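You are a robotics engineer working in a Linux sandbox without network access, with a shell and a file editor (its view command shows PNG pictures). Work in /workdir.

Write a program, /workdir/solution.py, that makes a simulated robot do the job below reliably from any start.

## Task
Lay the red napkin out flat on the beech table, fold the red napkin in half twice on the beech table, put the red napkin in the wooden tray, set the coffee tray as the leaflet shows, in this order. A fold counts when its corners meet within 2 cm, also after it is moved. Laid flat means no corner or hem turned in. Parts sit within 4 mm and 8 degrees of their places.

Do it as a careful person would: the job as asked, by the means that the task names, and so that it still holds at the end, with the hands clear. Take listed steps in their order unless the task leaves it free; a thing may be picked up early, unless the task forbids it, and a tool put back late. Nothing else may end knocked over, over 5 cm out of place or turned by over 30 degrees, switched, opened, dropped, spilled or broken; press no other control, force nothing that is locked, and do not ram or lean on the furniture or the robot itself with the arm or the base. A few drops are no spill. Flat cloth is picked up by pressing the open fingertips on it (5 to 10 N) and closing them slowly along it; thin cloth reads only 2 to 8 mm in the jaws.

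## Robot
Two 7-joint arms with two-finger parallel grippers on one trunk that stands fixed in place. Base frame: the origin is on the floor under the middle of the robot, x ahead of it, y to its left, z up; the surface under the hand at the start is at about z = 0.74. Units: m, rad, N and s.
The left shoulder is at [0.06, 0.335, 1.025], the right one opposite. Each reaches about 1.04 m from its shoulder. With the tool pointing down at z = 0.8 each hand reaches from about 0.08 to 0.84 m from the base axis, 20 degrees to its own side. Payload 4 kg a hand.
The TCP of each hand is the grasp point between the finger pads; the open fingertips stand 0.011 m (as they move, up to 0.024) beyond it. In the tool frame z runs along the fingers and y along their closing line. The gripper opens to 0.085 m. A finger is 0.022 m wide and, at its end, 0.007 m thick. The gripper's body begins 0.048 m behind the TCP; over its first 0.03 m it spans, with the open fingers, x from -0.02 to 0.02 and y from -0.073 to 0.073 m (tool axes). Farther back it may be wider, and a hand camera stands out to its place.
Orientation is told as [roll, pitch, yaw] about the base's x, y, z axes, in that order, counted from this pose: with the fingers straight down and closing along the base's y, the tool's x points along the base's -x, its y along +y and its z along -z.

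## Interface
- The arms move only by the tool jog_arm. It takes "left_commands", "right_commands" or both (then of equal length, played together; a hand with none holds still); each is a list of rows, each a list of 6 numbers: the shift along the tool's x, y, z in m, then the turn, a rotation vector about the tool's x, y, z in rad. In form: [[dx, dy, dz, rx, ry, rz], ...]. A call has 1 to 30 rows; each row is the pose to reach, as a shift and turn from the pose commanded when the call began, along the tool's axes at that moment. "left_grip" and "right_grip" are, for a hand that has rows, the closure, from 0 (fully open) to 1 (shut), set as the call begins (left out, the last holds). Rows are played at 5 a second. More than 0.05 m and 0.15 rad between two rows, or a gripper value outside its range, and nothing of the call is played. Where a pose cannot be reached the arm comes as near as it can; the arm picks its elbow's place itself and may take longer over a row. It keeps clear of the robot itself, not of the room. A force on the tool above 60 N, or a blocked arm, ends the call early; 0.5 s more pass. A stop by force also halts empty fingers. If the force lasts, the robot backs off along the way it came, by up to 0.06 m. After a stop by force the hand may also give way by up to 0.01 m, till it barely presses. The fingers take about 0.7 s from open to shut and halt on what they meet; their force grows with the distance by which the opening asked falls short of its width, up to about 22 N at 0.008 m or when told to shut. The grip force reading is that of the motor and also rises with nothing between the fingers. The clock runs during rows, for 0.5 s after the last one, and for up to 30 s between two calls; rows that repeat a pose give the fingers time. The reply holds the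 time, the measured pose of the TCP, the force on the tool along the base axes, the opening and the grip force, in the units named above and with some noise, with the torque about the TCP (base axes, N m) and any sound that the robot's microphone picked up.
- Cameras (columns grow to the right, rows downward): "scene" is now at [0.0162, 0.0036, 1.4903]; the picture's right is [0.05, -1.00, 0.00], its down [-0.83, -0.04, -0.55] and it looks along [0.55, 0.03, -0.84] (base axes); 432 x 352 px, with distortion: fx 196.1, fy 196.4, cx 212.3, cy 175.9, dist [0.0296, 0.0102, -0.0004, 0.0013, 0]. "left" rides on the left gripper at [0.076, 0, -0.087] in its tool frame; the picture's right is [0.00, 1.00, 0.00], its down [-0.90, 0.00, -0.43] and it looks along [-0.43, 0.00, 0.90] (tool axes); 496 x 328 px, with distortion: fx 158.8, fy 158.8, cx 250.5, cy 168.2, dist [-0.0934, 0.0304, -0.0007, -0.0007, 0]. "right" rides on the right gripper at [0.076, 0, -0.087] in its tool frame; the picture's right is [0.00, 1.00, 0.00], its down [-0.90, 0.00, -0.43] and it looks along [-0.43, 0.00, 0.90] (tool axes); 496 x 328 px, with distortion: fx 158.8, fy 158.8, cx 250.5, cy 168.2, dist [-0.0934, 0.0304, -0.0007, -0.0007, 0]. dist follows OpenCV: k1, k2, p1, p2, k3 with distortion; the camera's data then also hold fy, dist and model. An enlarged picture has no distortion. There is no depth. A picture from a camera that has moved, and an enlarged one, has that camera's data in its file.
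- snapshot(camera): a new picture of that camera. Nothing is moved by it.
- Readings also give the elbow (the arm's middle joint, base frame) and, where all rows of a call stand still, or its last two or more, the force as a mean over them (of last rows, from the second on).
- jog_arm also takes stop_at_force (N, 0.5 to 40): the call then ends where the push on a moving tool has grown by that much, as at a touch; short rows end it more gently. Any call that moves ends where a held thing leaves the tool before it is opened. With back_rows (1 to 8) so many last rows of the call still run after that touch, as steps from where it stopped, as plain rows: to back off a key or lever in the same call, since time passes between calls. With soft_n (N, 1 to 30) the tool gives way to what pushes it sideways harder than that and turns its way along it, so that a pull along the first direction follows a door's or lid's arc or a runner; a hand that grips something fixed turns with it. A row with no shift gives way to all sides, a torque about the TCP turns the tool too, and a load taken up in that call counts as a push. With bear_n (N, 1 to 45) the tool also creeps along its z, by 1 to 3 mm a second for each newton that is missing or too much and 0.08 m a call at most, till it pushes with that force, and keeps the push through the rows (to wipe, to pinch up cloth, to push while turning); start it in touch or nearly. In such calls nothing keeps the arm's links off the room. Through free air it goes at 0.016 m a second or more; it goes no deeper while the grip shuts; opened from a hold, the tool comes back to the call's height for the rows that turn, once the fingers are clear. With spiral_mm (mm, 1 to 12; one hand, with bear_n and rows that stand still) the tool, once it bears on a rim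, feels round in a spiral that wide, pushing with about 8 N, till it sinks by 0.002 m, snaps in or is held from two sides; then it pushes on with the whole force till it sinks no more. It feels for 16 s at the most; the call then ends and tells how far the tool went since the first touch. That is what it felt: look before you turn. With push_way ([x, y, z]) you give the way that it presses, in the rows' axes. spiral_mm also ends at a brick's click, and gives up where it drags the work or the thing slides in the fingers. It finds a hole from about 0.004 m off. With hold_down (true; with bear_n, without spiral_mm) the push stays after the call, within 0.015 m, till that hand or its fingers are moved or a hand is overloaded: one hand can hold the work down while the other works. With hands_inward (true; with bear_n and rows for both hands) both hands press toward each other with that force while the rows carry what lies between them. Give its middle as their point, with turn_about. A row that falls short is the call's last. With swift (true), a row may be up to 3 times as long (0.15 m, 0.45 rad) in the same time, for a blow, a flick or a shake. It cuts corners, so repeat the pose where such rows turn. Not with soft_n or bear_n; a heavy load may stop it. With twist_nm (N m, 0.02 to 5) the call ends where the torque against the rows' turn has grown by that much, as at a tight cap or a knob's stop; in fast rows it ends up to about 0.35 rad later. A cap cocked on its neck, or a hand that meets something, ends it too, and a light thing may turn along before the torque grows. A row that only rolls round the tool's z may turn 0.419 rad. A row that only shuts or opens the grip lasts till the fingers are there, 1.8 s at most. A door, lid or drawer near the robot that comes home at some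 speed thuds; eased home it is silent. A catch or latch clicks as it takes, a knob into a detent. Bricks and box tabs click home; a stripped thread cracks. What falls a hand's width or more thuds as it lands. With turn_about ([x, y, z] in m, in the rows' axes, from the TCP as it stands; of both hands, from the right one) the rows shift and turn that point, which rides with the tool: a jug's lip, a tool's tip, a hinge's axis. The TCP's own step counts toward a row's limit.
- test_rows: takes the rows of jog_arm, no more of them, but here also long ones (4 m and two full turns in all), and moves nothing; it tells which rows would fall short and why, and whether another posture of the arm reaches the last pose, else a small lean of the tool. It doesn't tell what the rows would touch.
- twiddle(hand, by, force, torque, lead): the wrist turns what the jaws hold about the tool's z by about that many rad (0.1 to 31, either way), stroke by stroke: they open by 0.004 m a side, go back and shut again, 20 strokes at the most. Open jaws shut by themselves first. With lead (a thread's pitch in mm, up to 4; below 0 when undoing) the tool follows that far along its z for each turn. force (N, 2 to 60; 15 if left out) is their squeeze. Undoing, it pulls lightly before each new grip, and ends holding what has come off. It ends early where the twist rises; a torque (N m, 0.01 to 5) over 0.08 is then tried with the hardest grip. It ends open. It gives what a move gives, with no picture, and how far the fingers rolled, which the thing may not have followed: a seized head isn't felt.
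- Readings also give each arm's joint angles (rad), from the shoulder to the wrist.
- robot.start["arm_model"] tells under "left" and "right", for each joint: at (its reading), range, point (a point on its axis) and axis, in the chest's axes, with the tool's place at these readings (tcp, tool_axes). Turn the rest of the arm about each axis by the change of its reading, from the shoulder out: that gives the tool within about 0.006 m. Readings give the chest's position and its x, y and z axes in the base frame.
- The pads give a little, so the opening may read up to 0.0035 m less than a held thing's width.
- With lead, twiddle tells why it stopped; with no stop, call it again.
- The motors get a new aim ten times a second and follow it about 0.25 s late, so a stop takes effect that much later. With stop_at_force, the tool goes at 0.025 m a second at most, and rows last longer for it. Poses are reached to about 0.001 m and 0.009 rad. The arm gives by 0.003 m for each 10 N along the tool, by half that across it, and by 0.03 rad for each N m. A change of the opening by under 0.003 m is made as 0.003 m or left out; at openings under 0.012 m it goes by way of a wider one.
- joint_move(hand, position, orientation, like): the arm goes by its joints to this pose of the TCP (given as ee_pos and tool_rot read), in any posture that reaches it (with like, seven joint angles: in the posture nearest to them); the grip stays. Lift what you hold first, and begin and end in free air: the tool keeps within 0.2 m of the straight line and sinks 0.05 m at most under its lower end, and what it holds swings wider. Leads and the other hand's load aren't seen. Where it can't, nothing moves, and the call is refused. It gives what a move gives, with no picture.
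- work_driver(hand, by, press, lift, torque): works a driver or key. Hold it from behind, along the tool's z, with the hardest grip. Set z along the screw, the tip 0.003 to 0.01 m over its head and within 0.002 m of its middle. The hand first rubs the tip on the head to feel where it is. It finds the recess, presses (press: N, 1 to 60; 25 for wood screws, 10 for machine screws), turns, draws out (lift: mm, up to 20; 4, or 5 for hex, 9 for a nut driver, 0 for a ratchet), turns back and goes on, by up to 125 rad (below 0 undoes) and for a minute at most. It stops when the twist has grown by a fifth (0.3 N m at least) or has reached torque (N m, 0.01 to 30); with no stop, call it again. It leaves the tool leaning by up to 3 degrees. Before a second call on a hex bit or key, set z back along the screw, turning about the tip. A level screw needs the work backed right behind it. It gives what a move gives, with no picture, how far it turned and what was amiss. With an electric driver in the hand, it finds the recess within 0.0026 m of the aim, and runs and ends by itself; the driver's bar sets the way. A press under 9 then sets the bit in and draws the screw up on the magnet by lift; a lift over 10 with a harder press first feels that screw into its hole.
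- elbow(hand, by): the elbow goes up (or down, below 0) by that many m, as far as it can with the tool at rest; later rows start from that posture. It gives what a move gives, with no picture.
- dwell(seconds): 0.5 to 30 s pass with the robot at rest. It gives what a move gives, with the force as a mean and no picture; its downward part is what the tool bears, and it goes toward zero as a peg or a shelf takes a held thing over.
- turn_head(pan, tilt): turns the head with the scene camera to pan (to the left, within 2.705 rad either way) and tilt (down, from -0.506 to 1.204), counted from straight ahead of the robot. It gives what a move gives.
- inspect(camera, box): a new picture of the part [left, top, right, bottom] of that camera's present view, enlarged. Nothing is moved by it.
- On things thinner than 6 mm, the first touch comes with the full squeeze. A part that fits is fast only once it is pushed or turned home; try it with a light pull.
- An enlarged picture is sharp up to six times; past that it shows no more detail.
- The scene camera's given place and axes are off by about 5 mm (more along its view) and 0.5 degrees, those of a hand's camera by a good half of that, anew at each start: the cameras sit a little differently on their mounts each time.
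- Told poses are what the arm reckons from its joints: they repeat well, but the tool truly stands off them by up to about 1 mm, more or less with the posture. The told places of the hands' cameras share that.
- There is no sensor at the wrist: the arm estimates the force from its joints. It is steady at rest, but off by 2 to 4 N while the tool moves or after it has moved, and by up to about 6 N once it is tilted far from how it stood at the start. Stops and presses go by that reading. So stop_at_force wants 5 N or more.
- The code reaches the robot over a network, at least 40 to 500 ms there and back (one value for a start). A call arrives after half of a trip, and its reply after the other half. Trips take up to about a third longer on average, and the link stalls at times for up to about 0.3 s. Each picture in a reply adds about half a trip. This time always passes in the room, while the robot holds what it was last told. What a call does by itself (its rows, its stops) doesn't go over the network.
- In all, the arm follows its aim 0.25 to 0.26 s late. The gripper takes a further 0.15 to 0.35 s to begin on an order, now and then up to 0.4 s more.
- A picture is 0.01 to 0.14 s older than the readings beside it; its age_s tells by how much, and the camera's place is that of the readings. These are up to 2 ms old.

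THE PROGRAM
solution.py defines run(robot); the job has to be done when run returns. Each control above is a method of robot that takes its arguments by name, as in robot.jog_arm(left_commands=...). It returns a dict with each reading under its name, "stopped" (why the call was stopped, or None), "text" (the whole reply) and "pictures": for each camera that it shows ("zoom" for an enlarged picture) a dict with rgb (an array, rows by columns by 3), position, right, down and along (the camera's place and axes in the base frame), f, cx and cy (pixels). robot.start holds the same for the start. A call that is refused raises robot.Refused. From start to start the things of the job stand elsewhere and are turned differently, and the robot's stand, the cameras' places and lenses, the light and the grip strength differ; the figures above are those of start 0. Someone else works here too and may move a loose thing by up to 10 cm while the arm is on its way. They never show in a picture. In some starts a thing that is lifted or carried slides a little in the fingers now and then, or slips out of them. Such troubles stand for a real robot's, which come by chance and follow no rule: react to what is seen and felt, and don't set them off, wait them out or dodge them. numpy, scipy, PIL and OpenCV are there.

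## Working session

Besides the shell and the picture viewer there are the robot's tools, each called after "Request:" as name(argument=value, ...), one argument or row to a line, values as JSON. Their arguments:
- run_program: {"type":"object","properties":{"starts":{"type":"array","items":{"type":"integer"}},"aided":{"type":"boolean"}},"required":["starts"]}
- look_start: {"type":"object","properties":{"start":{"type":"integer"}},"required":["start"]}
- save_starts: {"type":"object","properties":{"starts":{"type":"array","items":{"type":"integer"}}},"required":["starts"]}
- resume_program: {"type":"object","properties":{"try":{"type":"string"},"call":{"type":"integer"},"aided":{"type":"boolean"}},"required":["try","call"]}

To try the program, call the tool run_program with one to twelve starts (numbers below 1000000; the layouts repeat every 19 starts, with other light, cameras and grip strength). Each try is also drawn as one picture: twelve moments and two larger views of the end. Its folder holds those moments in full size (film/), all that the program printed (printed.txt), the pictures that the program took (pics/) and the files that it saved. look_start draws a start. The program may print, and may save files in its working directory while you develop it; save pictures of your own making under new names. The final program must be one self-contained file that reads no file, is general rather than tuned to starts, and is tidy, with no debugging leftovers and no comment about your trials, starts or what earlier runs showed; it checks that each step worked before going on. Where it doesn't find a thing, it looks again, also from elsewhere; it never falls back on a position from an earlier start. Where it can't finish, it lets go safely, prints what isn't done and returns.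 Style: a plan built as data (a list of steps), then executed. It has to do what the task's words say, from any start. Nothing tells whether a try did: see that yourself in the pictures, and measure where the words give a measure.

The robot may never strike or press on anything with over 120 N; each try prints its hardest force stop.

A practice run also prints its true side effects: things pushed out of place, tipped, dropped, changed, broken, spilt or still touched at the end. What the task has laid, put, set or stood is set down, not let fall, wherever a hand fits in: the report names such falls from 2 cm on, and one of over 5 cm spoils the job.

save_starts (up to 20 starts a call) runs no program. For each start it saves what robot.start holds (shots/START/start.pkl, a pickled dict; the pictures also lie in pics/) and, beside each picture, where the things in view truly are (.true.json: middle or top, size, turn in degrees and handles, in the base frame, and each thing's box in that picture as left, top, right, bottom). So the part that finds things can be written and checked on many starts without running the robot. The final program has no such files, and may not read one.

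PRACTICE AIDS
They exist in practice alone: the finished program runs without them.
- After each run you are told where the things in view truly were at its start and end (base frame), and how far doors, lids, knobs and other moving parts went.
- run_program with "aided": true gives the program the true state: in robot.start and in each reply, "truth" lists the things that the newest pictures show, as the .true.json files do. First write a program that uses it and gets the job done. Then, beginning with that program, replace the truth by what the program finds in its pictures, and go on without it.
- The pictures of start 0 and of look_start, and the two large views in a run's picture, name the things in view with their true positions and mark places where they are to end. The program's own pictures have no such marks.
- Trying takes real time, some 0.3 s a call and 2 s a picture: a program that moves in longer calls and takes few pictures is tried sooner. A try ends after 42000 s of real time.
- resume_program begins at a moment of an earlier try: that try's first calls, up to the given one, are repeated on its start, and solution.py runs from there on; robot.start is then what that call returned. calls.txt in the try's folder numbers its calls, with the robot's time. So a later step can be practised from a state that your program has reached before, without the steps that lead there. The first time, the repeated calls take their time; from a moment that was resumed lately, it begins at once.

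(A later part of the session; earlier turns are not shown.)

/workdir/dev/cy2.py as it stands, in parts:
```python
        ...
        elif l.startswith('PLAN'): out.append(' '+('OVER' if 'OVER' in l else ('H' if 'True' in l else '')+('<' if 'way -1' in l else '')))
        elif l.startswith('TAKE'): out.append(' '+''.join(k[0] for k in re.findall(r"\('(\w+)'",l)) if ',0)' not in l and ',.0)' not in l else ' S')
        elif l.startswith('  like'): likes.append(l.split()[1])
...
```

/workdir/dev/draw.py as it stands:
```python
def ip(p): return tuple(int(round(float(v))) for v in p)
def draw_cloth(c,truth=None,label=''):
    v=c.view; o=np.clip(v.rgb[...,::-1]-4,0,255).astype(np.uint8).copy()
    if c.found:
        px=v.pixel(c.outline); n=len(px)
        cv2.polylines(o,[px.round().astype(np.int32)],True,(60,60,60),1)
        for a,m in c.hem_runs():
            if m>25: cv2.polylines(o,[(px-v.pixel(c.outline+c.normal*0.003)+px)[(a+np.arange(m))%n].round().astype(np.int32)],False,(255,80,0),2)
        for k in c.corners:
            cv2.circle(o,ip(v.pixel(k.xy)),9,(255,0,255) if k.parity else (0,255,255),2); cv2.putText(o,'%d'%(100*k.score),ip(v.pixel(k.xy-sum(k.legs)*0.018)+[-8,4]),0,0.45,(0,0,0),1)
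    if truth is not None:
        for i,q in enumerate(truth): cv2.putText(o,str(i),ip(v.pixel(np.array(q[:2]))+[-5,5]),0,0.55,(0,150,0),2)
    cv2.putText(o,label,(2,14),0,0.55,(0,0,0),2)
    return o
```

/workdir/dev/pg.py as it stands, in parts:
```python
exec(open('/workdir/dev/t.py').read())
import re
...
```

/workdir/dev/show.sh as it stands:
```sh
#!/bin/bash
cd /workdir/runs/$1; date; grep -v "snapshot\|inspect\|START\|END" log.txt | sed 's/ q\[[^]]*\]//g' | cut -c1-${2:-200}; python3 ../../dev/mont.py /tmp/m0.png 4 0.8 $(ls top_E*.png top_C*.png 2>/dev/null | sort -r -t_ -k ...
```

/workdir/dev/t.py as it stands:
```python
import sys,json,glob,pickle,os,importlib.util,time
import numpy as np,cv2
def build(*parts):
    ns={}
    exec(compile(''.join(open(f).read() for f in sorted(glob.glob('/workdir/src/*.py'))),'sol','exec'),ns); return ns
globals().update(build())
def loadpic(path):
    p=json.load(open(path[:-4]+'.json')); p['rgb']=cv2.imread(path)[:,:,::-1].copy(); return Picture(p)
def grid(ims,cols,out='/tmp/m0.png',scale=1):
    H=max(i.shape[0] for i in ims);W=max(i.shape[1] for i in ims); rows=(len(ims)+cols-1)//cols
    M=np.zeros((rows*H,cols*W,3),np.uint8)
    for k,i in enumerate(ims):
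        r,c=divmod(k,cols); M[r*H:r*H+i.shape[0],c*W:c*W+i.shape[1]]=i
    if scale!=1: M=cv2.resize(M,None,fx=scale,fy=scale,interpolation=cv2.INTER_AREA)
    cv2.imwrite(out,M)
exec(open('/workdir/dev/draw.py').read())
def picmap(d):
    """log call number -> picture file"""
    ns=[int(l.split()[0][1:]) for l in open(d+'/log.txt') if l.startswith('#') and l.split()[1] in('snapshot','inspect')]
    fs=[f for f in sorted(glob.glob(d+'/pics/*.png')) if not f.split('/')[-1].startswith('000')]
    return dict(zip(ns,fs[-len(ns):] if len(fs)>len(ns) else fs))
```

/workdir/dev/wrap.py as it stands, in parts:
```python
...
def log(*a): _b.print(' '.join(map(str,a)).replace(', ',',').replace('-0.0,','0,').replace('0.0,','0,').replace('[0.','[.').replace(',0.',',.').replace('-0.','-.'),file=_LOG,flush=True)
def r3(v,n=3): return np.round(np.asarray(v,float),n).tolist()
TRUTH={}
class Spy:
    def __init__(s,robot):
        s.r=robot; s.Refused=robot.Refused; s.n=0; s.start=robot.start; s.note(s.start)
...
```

View /tmp/m0.png

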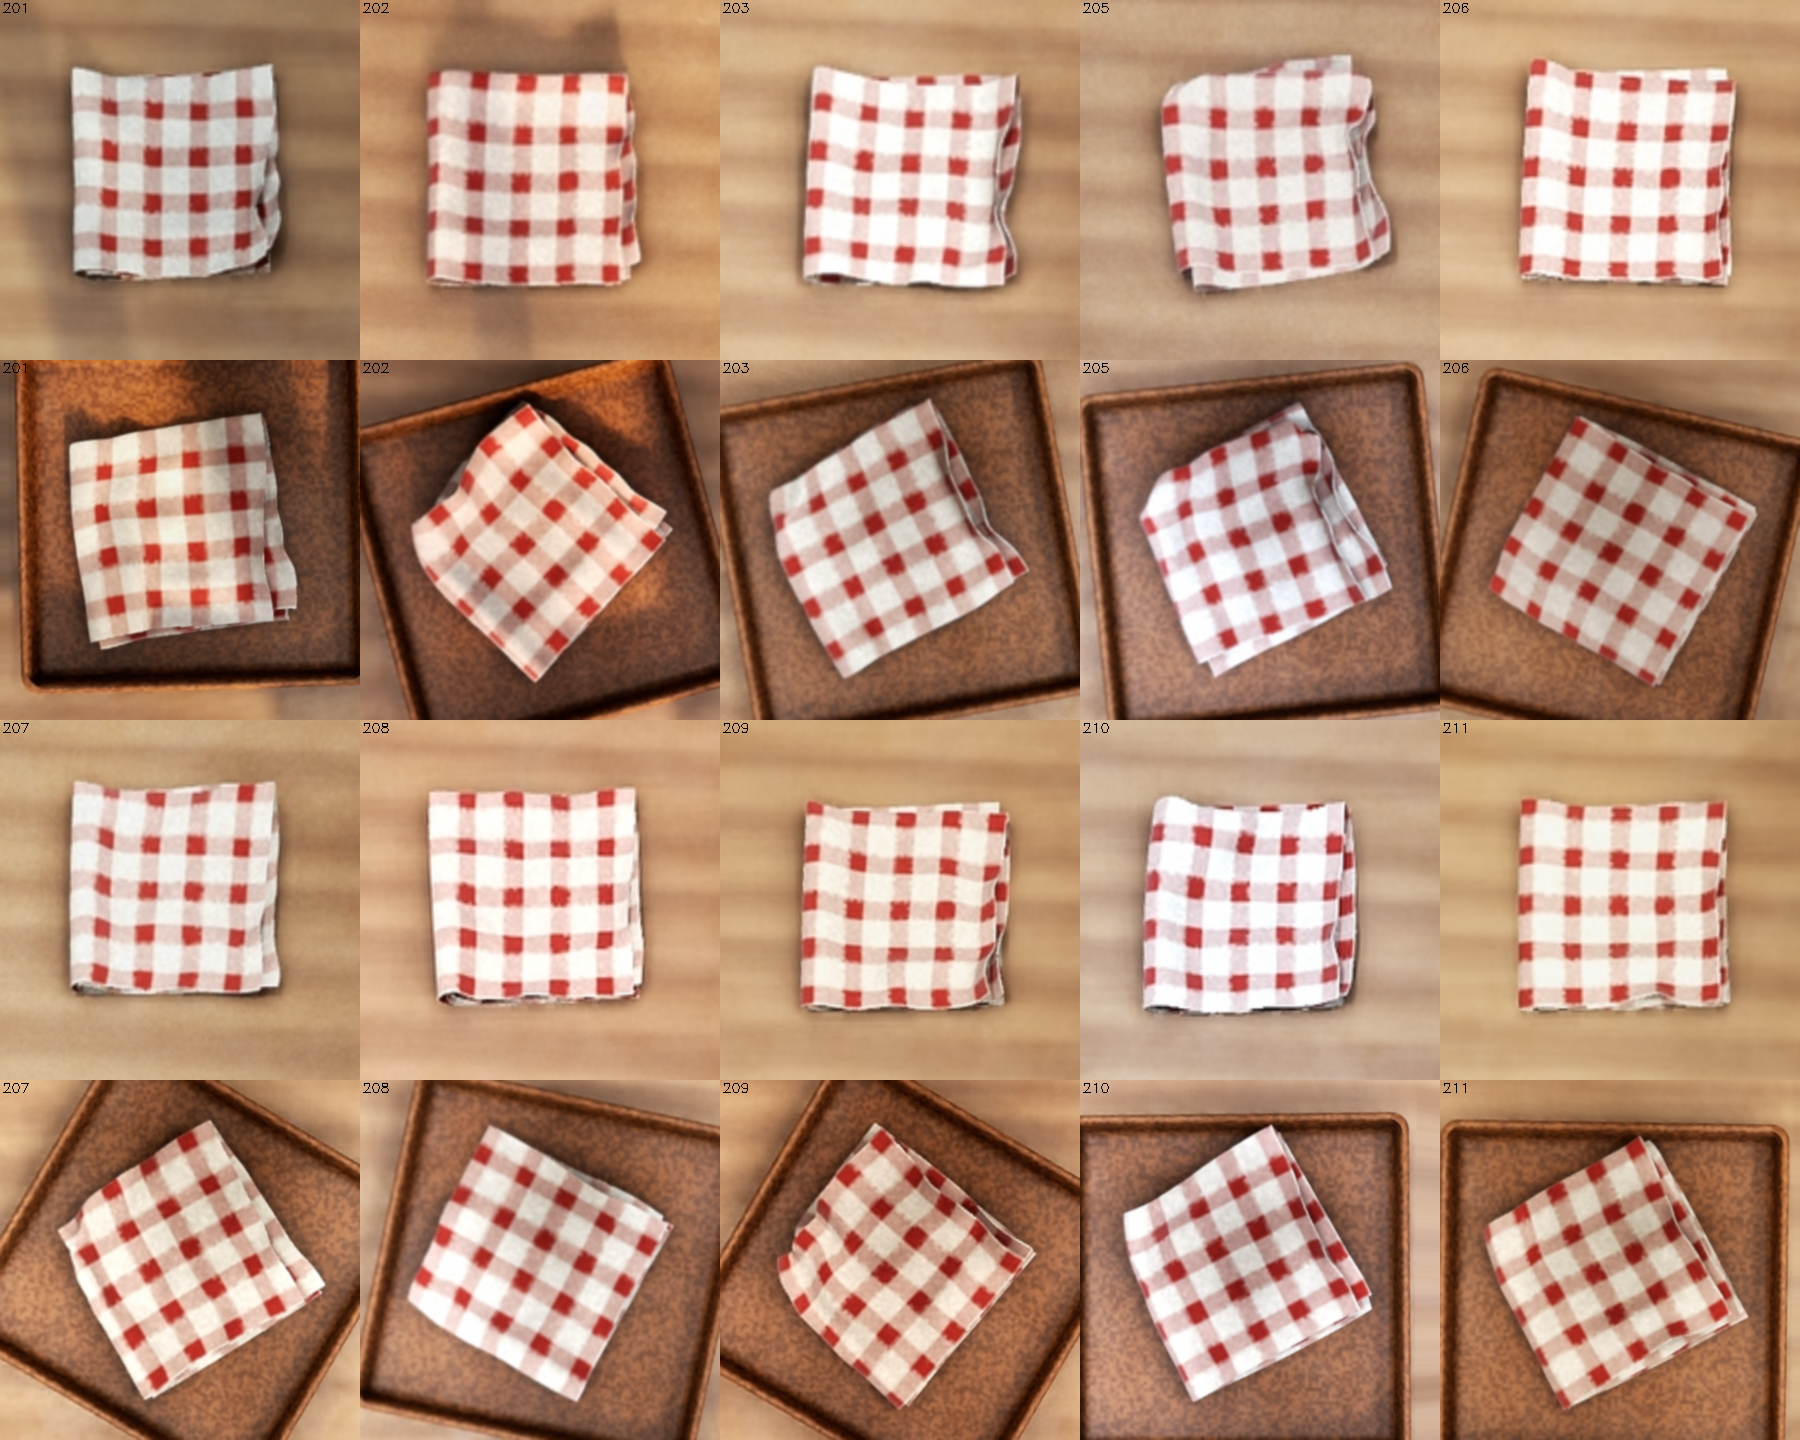

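```bash
cd /workdir; for s in 201 208; do awk '/done: put the lid/{f=1} f' runs/042_start$s/log.txt | sed 's/L \[.* R \[/R [/; s/ q\[.*//' | cut -c1-170; done; grep -n -i 'stop' runs/042_start201/log.txt | grep -v stop_at_force | cut -c1-330; cat src/50_partvis.py | sed -n 1,175p
```

```text
PRINT 538 s,done: put the lid on the dish real 4024
#312 jog_ 4 {'swift': True,'right_grip': 0.0} t 540.5  R [.475,-.324,.98] [0,0,-2.62] F[-1.0,0,.0] gap 0.0853
     ['stops so far: 1,the hardest at 61 N']
#313 snapshot right
OVER [.518,-.3] ['bottle sc0.73 tilt0 at [.4925,-.3518,.744] turn -78']
#314 jog_ 3 {'swift': True,'right_grip': 0.0} t 542.7  R [.449,-.376,.91] [0,0,-2.62] F[-1.0,0,.0] gap 0.0853
     ['stops so far: 1,the hardest at 61 N']
#315 inspect right
#316 jog_ 2 {'swift': True} t 544.2  R [.51,-.341,.91] [0,0,-2.62] F[0,-1.0,-1.0] gap 0.0853
     ['stops so far: 1,the hardest at 61 N']
#317 inspect right
  fit 2 2 bottle sc0.83 tilt0 at [.4932,-.3515,.744] turn -78
  fit 2 5 bottle sc0.85 tilt1 at [.4927,-.352,.743] turn -78
CLOSE bottle bottle sc0.83 tilt0 at [.4932,-.3515,.744] turn -78 goal off [235.8,-61.5,.0]
#318 jog_ 6 {'swift': True,'right_grip': 0.0} t 546.8  R [.42,-.415,.88] [0,0,-1.04] F[-1.0,0,-.0] gap 0.0853
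     ['stops so far: 1,the hardest at 61 N']
#319 inspect right
  fit 1 2 bottle sc0.89 tilt0 at [.4925,-.352,.744] turn -78
  marks bottle sc0.89 tilt0 at [.4925,-.352,.744] turn -79
GRIP bottle yaw 292 pitch -.2 twist 0.0
#320 jog_ 5 {'swift': True,'right_grip': 0.51} t 549.5  R [.496,-.349,.9] [0,-.2,-2.56] F[0,-2.0,-.0] gap 0.0416
     ['stops so far: 1,the hardest at 61 N']
#321 jog_ 3 {} t 550.8  R [.496,-.349,.862] [0,-.2,-2.56] F[0,-1.0,1.0] gap 0.0416
     ['stops so far: 1,the hardest at 61 N']
#322 inspect right
  fit 1 2 bottle sc0.79 tilt0 at [.4932,-.3515,.744] turn -79
#323 jog_ 13 {'stop_at_force': 8} t 554.5  R [.495,-.35,.804] [0,-.2,-2.56] F[0,0,1.0] gap 0.0416
     ['stops so far: 1,the hardest at 61 N']
#324 jog_ 3 {'right_grip': 0.79} t 556.4  R [.496,-.35,.804] [0,-.2,-2.56] F[0,0,2.0] gap 0.03
     ['stops so far: 1,the hardest at 61 N']
PICK bottle True 0.03
#325 jog_ 6 {} t 558.4  R [.496,-.35,.894] [0,-.2,-2.56] F[0,0,-1.0] gap 0.03
     ['stops so far: 1,the hardest at 61 N']
#326 jog_ 11 {} t 561.5  R [.21,-.311,.894] [0,-.2,-2.73] F[1.0,0,-.0] gap 0.0296
     ['stops so far: 1,the hardest at 61 N']
#327 inspect right
  ring 0.016 [-.6,-.2]
SIGHT bottle True None
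#328 jog_ 7 {} t 563.9  R [.259,-.289,.834] [0,-.2,-2.73] F[-1.0,-1.0,-.0] gap 0.0296
     ['stops so far: 1,the hardest at 61 N']
#329 jog_ 5 {'stop_at_force': 6} t 565.6  R [.26,-.288,.809] [0,-.2,-2.73] F[-1.0,-2.0,1.0] gap 0.0296
     ['stops so far: 1,the hardest at 61 N']
#330 jog_ 5 {'stop_at_force': 6} t 567.3  R [.26,-.289,.805] [0,-.2,-2.73] F[-1.0,0,4.0] gap 0.0296
     ['stops so far: 1,the hardest at 61 N']
#331 jog_ 2 {'right_grip': 0.51} t 569.0  R [.26,-.289,.804] [0,-.2,-2.73] F[-1.0,-1.0,1.0] gap 0.0423
     ['stops so far: 1,the hardest at 61 N']
#332 jog_ 5 {} t 570.9  R [.26,-.289,.861] [0,-.2,-2.73] F[0,0,-.0] gap 0.0423
     ['stops so far: 1,the hardest at 61 N']
#333 jog_ 3 {'swift': True,'right_grip': 0.0} t 572.8  R [.214,-.314,.91] [0,-.09,-2.62] F[0,-1.0,.0] gap 0.0848
     ['stops so far: 1,the hardest at 61 N']
#334 inspect right
#335 jog_ 2 {'swift': True} t 574.3  R [.275,-.28,.909] [0,-.09,-2.62] F[-1.0,-1.0,-.0] gap 0.0848
     ['stops so far: 1,the hardest at 61 N']
#336 inspect right
  fit 2 2 bottle sc0.74 tilt0 at [.2575,-.2898,.744] turn -89
  fit 2 5 bottle sc0.76 tilt1 at [.2577,-.2904,.7433] turn -89
CLOSE bottle bottle sc0.74 tilt0 at [.2575,-.2898,.744] turn -89 goal off [0,.3,.0]
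PRINT 574 s,done: stand the bottle on its ring,label to the front real 4172
#337 jog_ 6 {'swift': True} t 577.5  R [.42,-.42,1.03] [0,0,-1.57] F[-2.0,0,1.0] gap 0.0848
     ['stops so far: 1,the hardest at 61 N']
PRINT 578 s,done: take the hands clear real 4186
END 1798754903.5571678
PRINT 909 s,done: put the lid on the dish real 9199
#512 jog_ 5 {'swift': True,'right_grip': 0.0} t 911.2  R [.573,-.359,.979] [-.01,0,-1.57] F[-2.0,0,-1.0] gap 0.0848
#513 snapshot right
OVER [.573,-.309] ['bottle sc0.76 tilt0 at [.5415,-.3523,.744] turn -78']
#514 jog_ 3 {'swift': True,'right_grip': 0.0} t 913.2  R [.541,-.402,.91] [0,0,-1.57] F[-2.0,-2.0,1.0] gap 0.0848
#515 inspect right
#516 jog_ 2 {'swift': True} t 914.7  R [.542,-.332,.91] [0,0,-1.57] F[-4.0,-2.0,2.0] gap 0.0848
#517 inspect right
  fit 2 2 bottle sc0.85 tilt0 at [.5428,-.3525,.744] turn -78
  fit 2 5 bottle sc0.86 tilt0 at [.5428,-.3532,.7428] turn -78
CLOSE bottle bottle sc0.85 tilt0 at [.5428,-.3525,.744] turn -78 goal off [237.5,-53.5,.0]
#518 jog_ 4 {'swift': True,'right_grip': 0.0} t 916.5  R [.47,-.417,.88] [0,0,-1.05] F[0,1.0,1.0] gap 0.0848
#519 inspect right
  fit 1 2 bottle sc0.88 tilt0 at [.5418,-.353,.744] turn -78
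  marks bottle sc0.88 tilt0 at [.5418,-.353,.744] turn -78
GRIP bottle yaw 22 pitch 0.1 twist 0.0
#520 jog_ 2 {'swift': True,'right_grip': 0.51} t 918.6  R [.544,-.353,.899] [0,.1,-.97] F[-2.0,-2.0,1.0] gap 0.0424
#521 jog_ 3 {} t 919.9  R [.544,-.353,.862] [0,.1,-.97] F[-2.0,-2.0,.0] gap 0.0424
#522 inspect right
  fit 1 2 bottle sc0.82 tilt0 at [.542,-.3523,.744] turn -78
#523 jog_ 13 {'stop_at_force': 8} t 923.4  R [.544,-.353,.804] [0,.1,-.97] F[-2.0,-2.0,2.0] gap 0.0424
#524 jog_ 3 {'right_grip': 0.79} t 925.1  R [.544,-.353,.804] [0,.1,-.97] F[-2.0,-2.0,2.0] gap 0.03
PICK bottle True 0.03
#525 jog_ 6 {} t 927.1  R [.543,-.354,.895] [0,.1,-.97] F[0,-2.0,-.0] gap 0.03
#526 jog_ 9 {} t 929.6  R [.325,-.352,.894] [0,.1,-1.22] F[-1.0,-2.0,-1.0] gap 0.0296
#527 inspect right
  ring 0.016 [.3,-.2]
SIGHT bottle True None
#528 jog_ 7 {} t 931.9  R [.306,-.3,.835] [0,.1,-1.22] F[-2.0,-1.0,-.0] gap 0.0296
#529 jog_ 5 {'stop_at_force': 6} t 933.5  R [.305,-.3,.81] [0,.1,-1.22] F[-2.0,-1.0,-1.0] gap 0.0296
#530 jog_ 5 {'stop_at_force': 6} t 934.9 stopped in row 4 (right hand): the force on the tool changed by as much as was asked; the commanded pose now lies on the row's li
     ["stopped in row 4 (right hand): the force on the tool changed by as much as was asked; the commanded pose now lies on the row's line,as far along as the tool got"]
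#531 jog_ 2 {'right_grip': 0.51} t 936.4  R [.306,-.3,.807] [0,.1,-1.22] F[-1.0,-1.0,1.0] gap 0.0424
#532 jog_ 5 {} t 938.0  R [.306,-.3,.865] [0,.1,-1.22] F[-2.0,-1.0,1.0] gap 0.0424
#533 jog_ 3 {'swift': True,'right_grip': 0.0} t 939.8  R [.33,-.342,.91] [0,0,-1.05] F[-3.0,-1.0,1.0] gap 0.0852
#534 inspect right
#535 jog_ 2 {'swift': True} t 941.2  R [.294,-.282,.91] [0,0,-1.05] F[-2.0,-2.0,1.0] gap 0.0852
#536 inspect right
  fit 2 2 bottle sc0.73 tilt0 at [.3043,-.2994,.744] turn -92
  fit 2 5 bottle sc0.78 tilt1 at [.3046,-.3012,.7425] turn -92
CLOSE bottle bottle sc0.73 tilt0 at [.3043,-.2994,.744] turn -92 goal off [-1.0,-.4,.0]
PRINT 941 s,done: stand the bottle on its ring,label to the front real 9356
#537 jog_ 5 {'swift': True} t 943.2  R [.419,-.421,1.03] [0,0,-1.57] F[-2.0,0,1.0] gap 0.0852
PRINT 943 s,done: take the hands clear real 9363
END 1798760001.647529
54:     ["stopped in row 1 (left hand): the force on the tool changed by as much as was asked; the commanded pose now lies on the row's line,as far along as the tool got"]
75:     ["stopped in row 1 (right hand): the force on the tool changed by as much as was asked; the commanded pose now lies on the row's line,as far along as the tool got"]
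78:#56 jog_ 7 {'bear_n': 4,'left_grip': 0.48,'right_grip': 0.48} t 107.7 stopped in row 6 (left hand): the force on the tool passed its limit at 61 N (the readings are from after the stop); the commanded pose is now the measured one L [.25,.212,.762] [.04,0,1.71] F[0,1.0,6.0] gap 0.0456 q[0,.7,-.7,2.5,1.3,.4,-.5] R [.25,-.062,.7
79:     ['left hand out of reach,approached as far as the arm can: row 5 (row 5: joint 4 at its end (1 is at the shoulder); short by 0.001 m and 0.0 rad)','stops so far: 1,the hardest at 61 N','stopped in row 6 (left hand): the force on the tool passed its limit at 61 N (the readings are from after the stop); the commanded pose 
81:     ['stops so far: 1,the hardest at 61 N']
83:     ['stops so far: 1,the hardest at 61 N']
89:     ['stops so far: 1,the hardest at 61 N']
96:     ['stops so far: 1,the hardest at 61 N']
98:     ['stops so far: 1,the hardest at 61 N']
100:     ['stops so far: 1,the hardest at 61 N']
102:     ['stops so far: 1,the hardest at 61 N']
104:     ['stops so far: 1,the hardest at 61 N']
106:     ['stops so far: 1,the hardest at 61 N']
108:     ['stops so far: 1,the hardest at 61 N']
110:     ['stops so far: 1,the hardest at 61 N']
112:     ['stops so far: 1,the hardest at 61 N']
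114:     ['stops so far: 1,the hardest at 61 N']
120:     ['stops so far: 1,the hardest at 61 N']
127:     ['stops so far: 1,the hardest at 61 N']
129:     ['stops so far: 1,the hardest at 61 N']
131:     ['stops so far: 1,the hardest at 61 N']
133:     ['stops so far: 1,the hardest at 61 N']
135:     ['stops so far: 1,the hardest at 61 N',"stopped in row 1 (right hand): the force on the tool changed by as much as was asked; the commanded pose now lies on the row's line,as far along as the tool got"]
137:     ['stops so far: 1,the hardest at 61 N']
139:     ['stops so far: 1,the hardest at 61 N']
141:     ['stops so far: 1,the hardest at 61 N']
143:     ['stops so far: 1,the hardest at 61 N']
145:     ['stops so far: 1,the hardest at 61 N']
151:     ['stops so far: 1,the hardest at 61 N']
158:     ['stops so far: 1,the hardest at 61 N']
160:     ['stops so far: 1,the hardest at 61 N']
162:     ['stops so far: 1,the hardest at 61 N']
164:     ['stops so far: 1,the hardest at 61 N']
166:     ['stops so far: 1,the hardest at 61 N']
168:     ['stops so far: 1,the hardest at 61 N']
170:     ['stops so far: 1,the hardest at 61 N']
172:     ['stops so far: 1,the hardest at 61 N']
174:     ['stops so far: 1,the hardest at 61 N']
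176:     ['stops so far: 1,the hardest at 61 N']
181:     ['stops so far: 1,the hardest at 61 N']
188:     ['stops so far: 1,the hardest at 61 N']
190:     ['stops so far: 1,the hardest at 61 N']
192:     ['stops so far: 1,the hardest at 61 N']
194:     ['stops so far: 1,the hardest at 61 N']
197:     ['stops so far: 1,the hardest at 61 N']
204:     ['stops so far: 1,the hardest at 61 N']
206:     ['stops so far: 1,the hardest at 61 N']
208:     ['stops so far: 1,the hardest at 61 N']
210:     ['stops so far: 1,the hardest at 61 N']
212:     ['stops so far: 1,the hardest at 61 N']
220:     ['stops so far: 1,the hardest at 61 N']
227:     ['stops so far: 1,the hardest at 61 N']
229:     ['stops so far: 1,the hardest at 61 N']
231:     ['stops so far: 1,the hardest at 61 N']
233:     ['stops so far: 1,the hardest at 61 N']
235:     ['stops so far: 1,the hardest at 61 N']
237:     ['stops so far: 1,the hardest at 61 N']
239:     ['stops so far: 1,the hardest at 61 N']
247:     ['stops so far: 1,the hardest at 61 N']
252:     ['stops so far: 1,the hardest at 61 N']
254:     ['stops so far: 1,the hardest at 61 N']
256:     ['stops so far: 1,the hardest at 61 N']
258:     ['stops so far: 1,the hardest at 61 N']
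260:     ['stops so far: 1,the hardest at 61 N']
262:     ['stops so far: 1,the hardest at 61 N']
264:     ['stops so far: 1,the hardest at 61 N']
268:     ['stops so far: 1,the hardest at 61 N']
273:     ['stops so far: 1,the hardest at 61 N']
275:     ['stops so far: 1,the hardest at 61 N']
277:     ['stops so far: 1,the hardest at 61 N']
279:     ['stops so far: 1,the hardest at 61 N']
281:     ['stops so far: 1,the hardest at 61 N']
283:     ['stops so far: 1,the hardest at 61 N']
285:     ['stops so far: 1,the hardest at 61 N']
287:     ['stops so far: 1,the hardest at 61 N']
289:     ['stops so far: 1,the hardest at 61 N']
291:     ['stops so far: 1,the hardest at 61 N']
293:     ['stops so far: 1,the hardest at 61 N']
295:     ['stops so far: 1,the hardest at 61 N']
302:     ['stops so far: 1,the hardest at 61 N']
305:     ['stops so far: 1,the hardest at 61 N']
310:     ['stops so far: 1,the hardest at 61 N']
315:     ['stops so far: 1,the hardest at 61 N']
317:     ['stops so far: 1,the hardest at 61 N']
319:     ['stops so far: 1,the hardest at 61 N']
321:     ['stops so far: 1,the hardest at 61 N']
323:     ['stops so far: 1,the hardest at 61 N']
325:     ['stops so far: 1,the hardest at 61 N']
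327:     ['stops so far: 1,the hardest at 61 N']
329:     ['stops so far: 1,the hardest at 61 N']
331:     ['stops so far: 1,the hardest at 61 N']
333:     ['stops so far: 1,the hardest at 61 N']
335:     ['stops so far: 1,the hardest at 61 N']
337:     ['stops so far: 1,the hardest at 61 N']
345:     ['stops so far: 1,the hardest at 61 N']
348:     ['stops so far: 1,the hardest at 61 N']
350:     ['stops so far: 1,the hardest at 61 N']
352:     ['stops so far: 1,the hardest at 61 N']
354:     ['stops so far: 1,the hardest at 61 N']
356:     ['stops so far: 1,the hardest at 61 N']
358:     ['stops so far: 1,the hardest at 61 N']
360:     ['stops so far: 1,the hardest at 61 N']
364:     ['stops so far: 1,the hardest at 61 N']
366:     ['stops so far: 1,the hardest at 61 N']
379:     ['stops so far: 1,the hardest at 61 N']
392:     ['stops so far: 1,the hardest at 61 N']
407:     ['stops so far: 1,the hardest at 61 N']
411:     ['stops so far: 1,the hardest at 61 N']
414:     ['stops so far: 1,the hardest at 61 N']
421:     ['stops so far: 1,the hardest at 61 N']
423:     ['stops so far: 1,the hardest at 61 N']
427:     ['stops so far: 1,the hardest at 61 N']
429:     ['stops so far: 1,the hardest at 61 N']
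432:     ['stops so far: 1,the hardest at 61 N']
434:     ['stops so far: 1,the hardest at 61 N']
439:     ['stops so far: 1,the hardest at 61 N']
441:     ['stops so far: 1,the hardest at 61 N']
443:     ['stops so far: 1,the hardest at 61 N']
445:     ['stops so far: 1,the hardest at 61 N']
447:     ['stops so far: 1,the hardest at 61 N']
449:     ['stops so far: 1,the hardest at 61 N']
452:     ['stops so far: 1,the hardest at 61 N']
459:     ['stops so far: 1,the hardest at 61 N']
463:     ['stops so far: 1,the hardest at 61 N']
466:     ['stops so far: 1,the hardest at 61 N']
474:     ['stops so far: 1,the hardest at 61 N']
476:     ['stops so far: 1,the hardest at 61 N']
480:     ['stops so far: 1,the hardest at 61 N']
482:     ['stops so far: 1,the hardest at 61 N']
485:     ['stops so far: 1,the hardest at 61 N']
487:     ['stops so far: 1,the hardest at 61 N']
492:     ['stops so far: 1,the hardest at 61 N']
494:     ['stops so far: 1,the hardest at 61 N']
496:     ['stops so far: 1,the hardest at 61 N']
498:     ['stops so far: 1,the hardest at 61 N']
500:     ['stops so far: 1,the hardest at 61 N']
502:     ['stops so far: 1,the hardest at 61 N']
505:     ['stops so far: 1,the hardest at 61 N']
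513:     ['stops so far: 1,the hardest at 61 N']
515:     ['stops so far: 1,the hardest at 61 N']
519:     ['stops so far: 1,the hardest at 61 N']
522:     ['stops so far: 1,the hardest at 61 N']
529:     ['stops so far: 1,the hardest at 61 N']
531:     ['stops so far: 1,the hardest at 61 N']
535:     ['stops so far: 1,the hardest at 61 N']
537:     ['stops so far: 1,the hardest at 61 N']
540:     ['stops so far: 1,the hardest at 61 N']
542:     ['stops so far: 1,the hardest at 61 N']
547:     ['stops so far: 1,the hardest at 61 N']
549:     ['stops so far: 1,the hardest at 61 N']
551:     ['stops so far: 1,the hardest at 61 N']
553:     ['stops so far: 1,the hardest at 61 N']
555:     ['stops so far: 1,the hardest at 61 N']
557:     ['stops so far: 1,the hardest at 61 N']
560:     ['stops so far: 1,the hardest at 61 N']
567:     ['stops so far: 1,the hardest at 61 N']
571:     ['stops so far: 1,the hardest at 61 N']
574:     ['stops so far: 1,the hardest at 61 N']
582:     ['stops so far: 1,the hardest at 61 N']
584:     ['stops so far: 1,the hardest at 61 N']
588:     ['stops so far: 1,the hardest at 61 N']
590:     ['stops so far: 1,the hardest at 61 N']
593:     ['stops so far: 1,the hardest at 61 N']
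595:     ['stops so far: 1,the hardest at 61 N']
600:     ['stops so far: 1,the hardest at 61 N']
602:     ['stops so far: 1,the hardest at 61 N']
604:     ['stops so far: 1,the hardest at 61 N']
606:     ['stops so far: 1,the hardest at 61 N']
608:     ['stops so far: 1,the hardest at 61 N']
610:     ['stops so far: 1,the hardest at 61 N']
613:     ['stops so far: 1,the hardest at 61 N']
621:     ['stops so far: 1,the hardest at 61 N']
625:     ['stops so far: 1,the hardest at 61 N']
628:     ['stops so far: 1,the hardest at 61 N']
635:     ['stops so far: 1,the hardest at 61 N']
637:     ['stops so far: 1,the hardest at 61 N']
641:     ['stops so far: 1,the hardest at 61 N']
643:     ['stops so far: 1,the hardest at 61 N']
646:     ['stops so far: 1,the hardest at 61 N']
648:     ['stops so far: 1,the hardest at 61 N']
653:     ['stops so far: 1,the hardest at 61 N']
655:     ['stops so far: 1,the hardest at 61 N']
657:     ['stops so far: 1,the hardest at 61 N',"stopped in row 5 (right hand): the force on the tool changed by as much as was asked; the commanded pose now lies on the row's line,as far along as the tool got"]
659:     ['stops so far: 1,the hardest at 61 N']
661:     ['stops so far: 1,the hardest at 61 N']
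663:     ['stops so far: 1,the hardest at 61 N']
666:     ['stops so far: 1,the hardest at 61 N']
673:     ['stops so far: 1,the hardest at 61 N']
677:     ['stops so far: 1,the hardest at 61 N']
680:     ['stops so far: 1,the hardest at 61 N']
686:     ['stops so far: 1,the hardest at 61 N']
692:     ['stops so far: 1,the hardest at 61 N']
694:     ['stops so far: 1,the hardest at 61 N']
698:     ['stops so far: 1,the hardest at 61 N']
700:     ['stops so far: 1,the hardest at 61 N']
703:     ['stops so far: 1,the hardest at 61 N']
705:     ['stops so far: 1,the hardest at 61 N']
710:     ['stops so far: 1,the hardest at 61 N']
712:     ['stops so far: 1,the hardest at 61 N']
714:     ['stops so far: 1,the hardest at 61 N']
716:     ['stops so far: 1,the hardest at 61 N']
718:     ['stops so far: 1,the hardest at 61 N']
720:     ['stops so far: 1,the hardest at 61 N']
723:     ['stops so far: 1,the hardest at 61 N']
730:     ['stops so far: 1,the hardest at 61 N']


# ---------------------------------------------------------------- seeing the coffee things

FLOOR_Z = 0.744          # of the copper tray and of the crockery tray
FREEDOMS = np.diag([1, 1, 1, 25, 25, 0])[:5]     # three shifts, and two tilts that move a part about as far


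def ramp(value, low, high):
    return np.clip((value - low) / (high - low), 0, 1)


def ring_of_points(radius, z, count):
    """Points round a level circle about the origin, and the circle's direction at each."""
    angles = np.linspace(0, 2 * np.pi, count, endpoint=False)
    return at_height(radius * unit(angles).T, z), at_height(unit(angles + np.pi / 2).T, 0.0)


def line_of_points(first, last, count=8):
    return np.linspace(first, last, count), np.tile(direction(np.subtract(last, first)), (count, 1))


def joined(curves):
    return tuple(np.concatenate(part) for part in zip(*curves))


class View:
    """A picture prepared for matching: which way its edges run, whatever their contrast, and its tints."""

    def __init__(self, picture, blur=1.0):
        self.picture = picture
        image = cv2.GaussianBlur(np.log(picture.rgb.astype(np.float32) + 20), (0, 0), blur)
        down, right = np.gradient(image, axis=(0, 1))
        xx, yy, xy = (cv2.GaussianBlur((a * b).sum(axis=2), (0, 0), blur)
                      for a, b in ((right, right), (down, down), (right, down)))
        strength = 0.7 * (xx + yy) + 0.5 * cv2.GaussianBlur(xx + yy, (0, 0), 2.5 * blur) + (0.008 / blur) ** 2
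        self.edges = (np.dstack([yy - xx, -2 * xy]) / strength[..., None]).astype(np.float32)
        rgb = cv2.GaussianBlur(picture.rgb.astype(np.float32), (0, 0), 0.7) + 4
        red, yellow = np.log(rgb[..., 0] / rgb[..., 1]), np.log(rgb[..., 1] / rgb[..., 2])
        self.tints = {"white": ramp(np.abs(red) + np.abs(yellow), 0.42, 0.26) * ramp(rgb[..., 1], 50, 90),
                      "pink": ramp(np.abs(yellow), 0.25, 0.12) * ramp(red, -0.2, -0.08),
                      "brass": ramp(yellow, 0.45, 0.7) * ramp(red, 0.05, 0.2),
                      "lemon": ramp(yellow, 0.2, 0.45) * ramp(np.abs(red), 0.2, 0.12)}

    def edge_support(self, points, tangents):
        """For each point, up to about 1 if an edge runs through it along its tangent."""
        pixels = self.picture.project(points)
        x, y = np.moveaxis(self.picture.project(points + 0.001 * tangents) - pixels, -1, 0)
        edges = sample(self.edges, pixels)
        agreement = (edges[..., 0] * (x * x - y * y) + edges[..., 1] * 2 * x * y) / (x * x + y * y + 1e-9)
        return agreement * self.picture.holds(pixels)

    def blank(self, points):
        """Forget the edges of something known that lies within these points."""
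        hull = cv2.convexHull(np.round(self.picture.project(points)).astype(np.int32))
        cv2.fillConvexPoly(self.edges, hull, (0, 0))

    def tint(self, name, points):
        pixels = self.picture.project(points)
        return sample(self.tints[name], pixels) * self.picture.holds(pixels)


class Shape:
    """A round part, measured from the middle of its foot."""

    def __init__(self, radius, height, circles, tints=(), wall=None, marks=(), mark_tint=None, marks_face=(0, 0, 1),
                 period=None, least=0.6):
        self.radius, self.height, self.wall, self.period, self.least = radius, height, wall, period, least
        self.circles = joined(ring_of_points(r, z, count) for r, z, count in circles)
        self.tints = [(name, ring_of_points(r, z, 10)[0]) for name, r, z in tints]
        self.marks = joined(line_of_points(*mark) for mark in marks)
        self.mark_tint, self.marks_face = mark_tint, marks_face

    def side_lines(self, eyes):
        """The wall's two outlines as seen from these places."""
        (r0, z0), (r1, z1) = self.wall
        heights = np.linspace(z0, z1, 8)
        radii = np.interp(heights, (z0, z1), (r0, r1))
        radius_at_eye = r0 + (r1 - r0) * (eyes[:, 2] - z0) / (z1 - z0)
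        aside = np.arccos(np.clip(radius_at_eye / (length(eyes[:, :2]) + 1e-6), -1, 1))
        curves = []
        for sense in (1, -1):
            outward = unit(np.arctan2(eyes[:, 1], eyes[:, 0]) + sense * aside).T[:, None]
            points = at_height(outward * radii[:, None], heights)
            curves.append((points, np.broadcast_to((points[:, -1:] - points[:, :1]) / (z1 - z0), points.shape)))
        return curves

    def match(self, feet, axes, views):
        """How well the pictures bear out each of these poses: by outline, weighed down where the tints differ."""
        total = 0
        for view in views:
            curves = [tuple(np.broadcast_to(part, (len(feet), *part.shape)) for part in self.circles)]
            if self.wall:
                curves += self.side_lines(((view.picture.position - feet)[:, None] @ axes)[:, 0])
            points, tangents = (np.concatenate(part, axis=1) @ np.swapaxes(axes, -1, -2) for part in zip(*curves))
            score = view.edge_support(feet[:, None] + points, tangents).mean(axis=1)
            for name, probes in self.tints:
                share = view.tint(name, feet[:, None] + probes @ np.swapaxes(axes, -1, -2)).mean(axis=1)
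                score = score * ramp(share, -0.1, 0.5)
            total = total + score / len(views)
        return total


SQUARE = ((1, 1), (-1, 1), (-1, -1), (1, -1), (1, 1))
SWEET = [(0.0095 * x, 0.0095 * y, 0.016) for x, y in SQUARE]
LABEL = [(0.0074 * x, -0.0153, 0.031 + 0.003 * z) for x, z in SQUARE]
SHAPES = {
    "saucer": Shape(0.046, 0.020, [(0.0458, 0.0195, 40), (0.0444, 0.0198, 30), (0.0432, 0.019, 30), (0.020, 0.008, 16)],
                    [("white", 0.032, 0.011), ("white", 0.010, 0.006)]),
    "cup": Shape(0.0285, 0.055, [(0.0285, 0.055, 40), (0.026, 0.055, 30)], [("white", 0.018, 0.055)],
                 marks=[((0.033, y, 0.046), (0.042, y, 0.044)) for y in (0.003, -0.003)],
                 mark_tint=("white", (0.034, 0, 0.046), (0.043, 0, 0.044)), period=2 * np.pi),
    "tumbler": Shape(0.025, 0.072, [(0.024, 0.071, 40), (0.021, 0.001, 20)], wall=((0.0215, 0.008), (0.0245, 0.066)),
                     least=0.42),
    "dish": Shape(0.027, 0.027, [(0.0269, 0.027, 32), (0.0247, 0.027, 24)],
                  [("brass", 0.022, 0.026), ("pink", 0.005, 0.016)],
                  marks=itertools.pairwise(SWEET), period=np.pi / 2),
    "lid": Shape(0.0275, 0.046, [(0.027, 0.0066, 40), (0.0064, 0.040, 12)],
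                 [("brass", 0.020, 0.018), ("brass", 0.010, 0.026)]),
    "bottle": Shape(0.015, 0.080, [(0.015, 0.052, 24), (0.0076, 0.0775, 24)], [("lemon", 0.012, 0.056)],
                    wall=((0.015, 0.012), (0.015, 0.048)), marks=itertools.pairwise(LABEL),
                    mark_tint=("white", (-0.0065, -0.0153, 0.031), (0.0065, -0.0153, 0.031)), marks_face=(0, -1, 0),
                    period=2 * np.pi),
}
# The tall parts as they show when they lie on their sides.
FALLEN = {
    "cup": Shape(0.0285, 0.055, [(0.0285, 0.055, 12), (0.028, 0.050, 12), (0.028, 0.041, 12), (0.02, 0.001, 12)],
                 [("white", 0.014, 0.008), ("white", 0.021, 0.030)], wall=((0.0265, 0.018), (0.0285, 0.052)), least=0.4),
    "tumbler": Shape(0.025, 0.072, [(0.024, 0.071, 16), (0.021, 0.001, 16)], wall=((0.0215, 0.008), (0.0245, 0.066)),
                     least=0.4),
    "bottle": Shape(0.015, 0.080, [(0.015, 0.002, 8), (0.0076, 0.062, 8), (0.0076, 0.0775, 8)],
                    [("lemon", 0.009, 0.012), ("lemon", 0.009, 0.046), ("brass", 0.004, 0.070)],
                    wall=((0.015, 0.006), (0.015, 0.050)), least=0.35),
}


class Part:
    """Where one of the coffee things is: the middle of its foot, and its axes as a matrix's columns."""

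    def __init__(self, name, foot, axes, score=0.0):
        self.name, self.foot, self.axes, self.score = name, np.array(foot, float), axes, score
        self.fallen = name in FALLEN and self.tilt > 0.8
        self.shape = (FALLEN if self.fallen else SHAPES)[name]

    @property
    def turn(self):
        return heading(self.axes[:, 0])

    @property
    def tilt(self):
        return float(np.arccos(min(self.axes[2, 2], 1.0)))

    @property
    def middle(self):
        return self.place((0, 0, self.shape.height / 2))

    def place(self, local):
        return self.foot + np.asarray(local) @ self.axes.T

    def bounds(self, margin):
        """Points that a picture has to hold to show the part with this margin."""
        return self.place(np.concatenate([ring_of_points(self.shape.radius + margin, z, 12)[0]
                                          for z in (0.0, self.shape.height)]))

    def best_of(self, twists, views):
        """The part after the best matching of these shifts, and turns about its own axes at its top."""
        turns = Rotation.from_rotvec(twists[:, 3:] @ self.axes.T).as_matrix()
        pivot = self.place((0, 0, 0.9 * self.shape.height))
        feet, axes = pivot + twists[:, :3] + turns @ (self.foot - pivot), turns @ self.axes
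        scores = self.shape.match(feet, axes, views)
        best = np.argmax(scores)
        return Part(self.name, feet[best], axes[best], float(scores[best]))

    def fitted(self, views, reach, free=2):
        """The pose near this one that matches best. Its first so many of x, y, z and two tilts may change."""
```

```bash
cd /workdir; cat > dev/seq.py <<'EOF'
exec(open('/workdir/dev/t.py').read())
import re
d,a,b,cols,px=sys.argv[1],int(sys.argv[2]),int(sys.argv[3]),int(sys.argv[4]),int(sys.argv[5]); ims=[]
L=open(f'/workdir/runs/{d}/log.txt').read().split('\n')
for i,l in enumerate(L):
    if l.startswith('LOOK') and a<=int(l.split()[1])<=b:
        k=i+1
        while k<len(L) and not L[k].startswith('LOOK'): k+=1
        seg=L[i:k]; im=cv2.imread(f'/workdir/runs/{d}/top_{l.split()[1]}.png'); s=px/im.shape[1]; im=cv2.resize(im,None,fx=s,fy=s,interpolation=cv2.INTER_AREA)
        p=[x for x in seg if x.startswith('PLAN')]; t=[x for x in seg if x.startswith('TAKE')]
        txt=l.split()[1]+' '+l.split()[7]
        if p: w=p[0].split(); txt+=' n%s h%s w%s'%(w[2],w[4][0],w[6])
        if t: txt+=' '+'/'.join(x[0] for x in re.findall(r"\('(\w+)'",t[0]))
        cv2.putText(im,txt,(2,12),0,0.42,(0,0,0),1); cv2.putText(im,'h%s b%s %s'%(l.split()[9],l.split()[13][-2:],l.split()[15]),(2,im.shape[0]-4),0,0.4,(0,0,0),1); ims.append(im)
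grid(ims,cols)
EOF
python3 dev/seq.py 042_start202 1 48 8 235
```

```text
(no output)
```

View /tmp/m0.png

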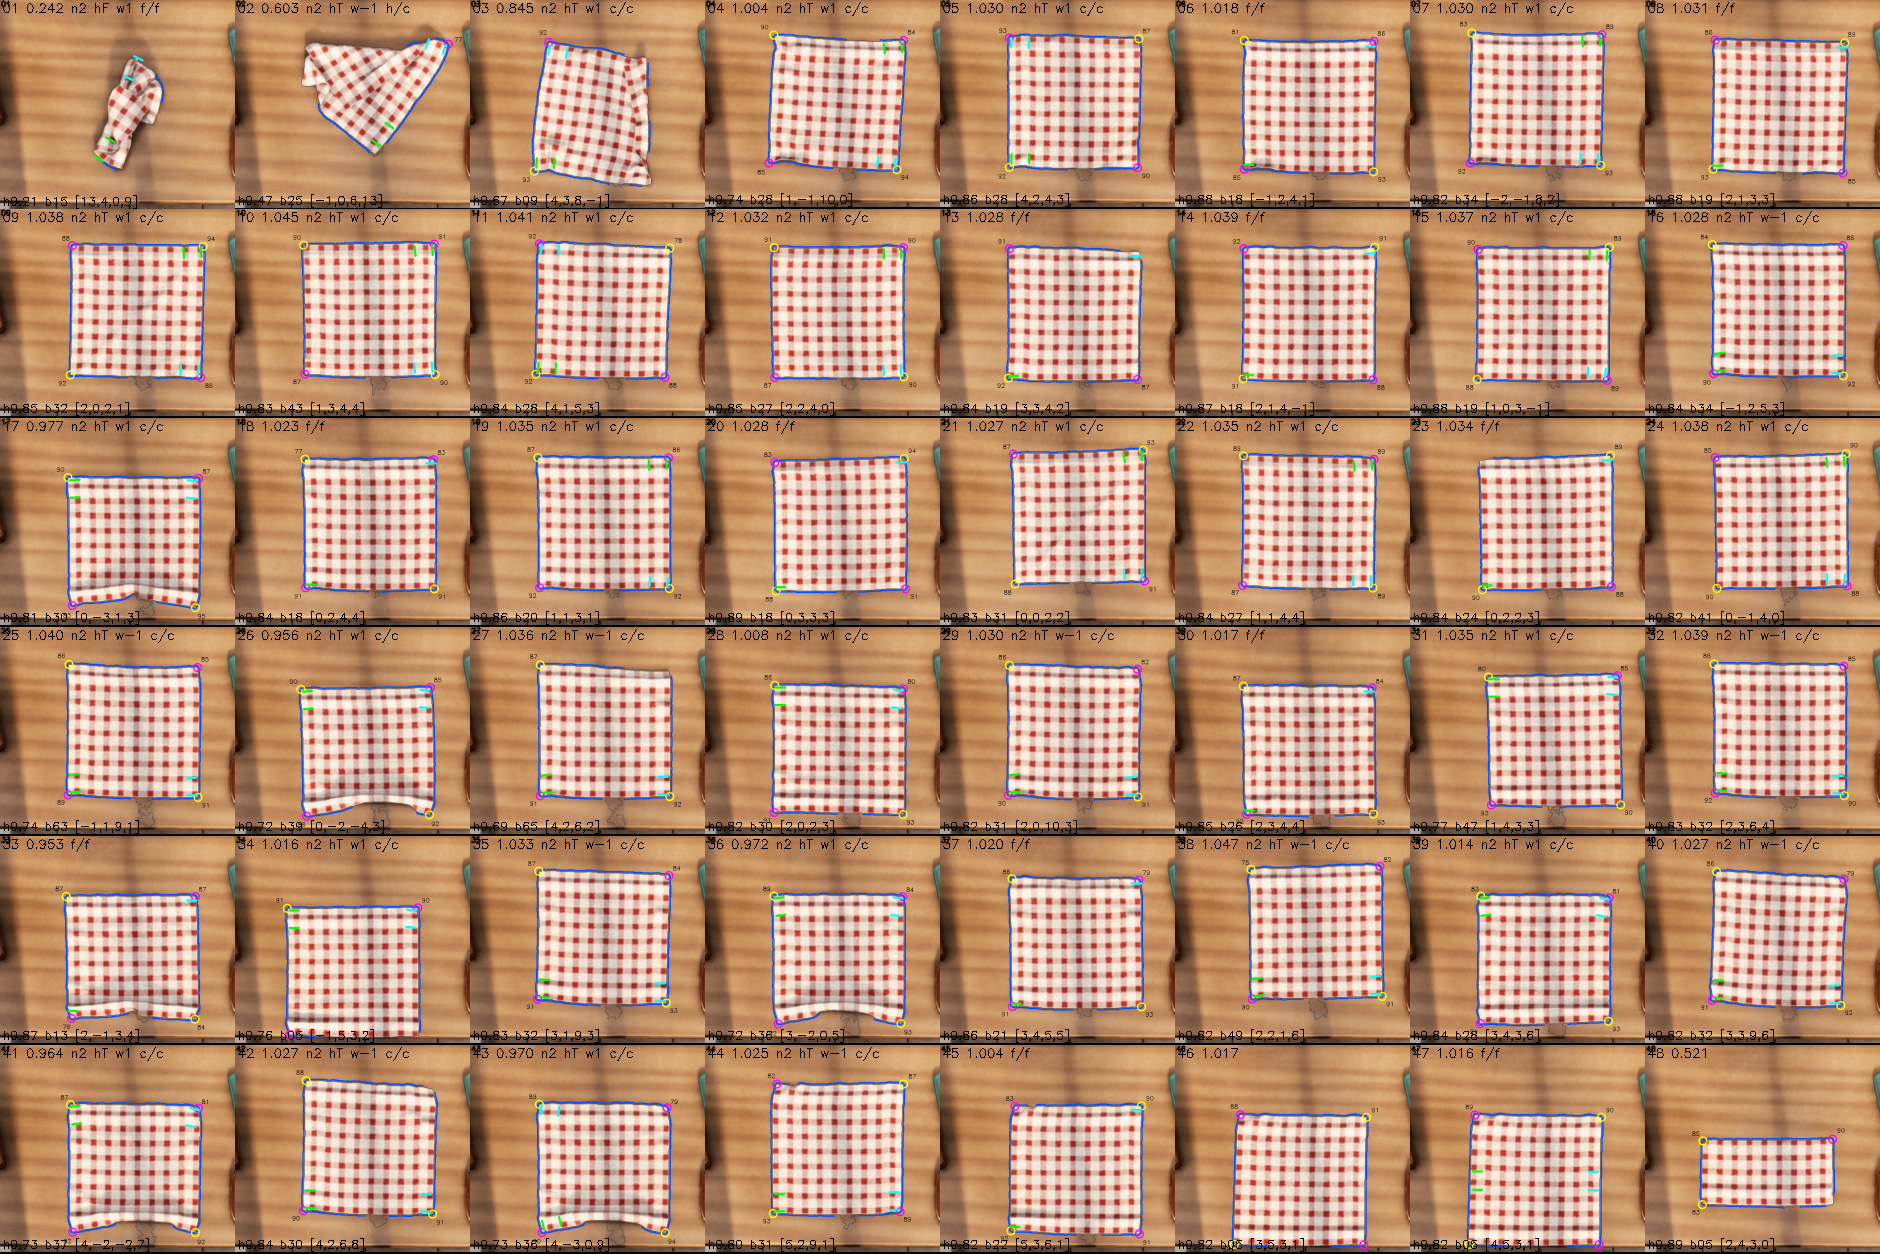

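Request:
save_starts(
  starts=[202],
)

```text
shots/202: start.pkl, pics/000_scene.true.json, pics/000_right.true.json, pics/000_left.true.json
```

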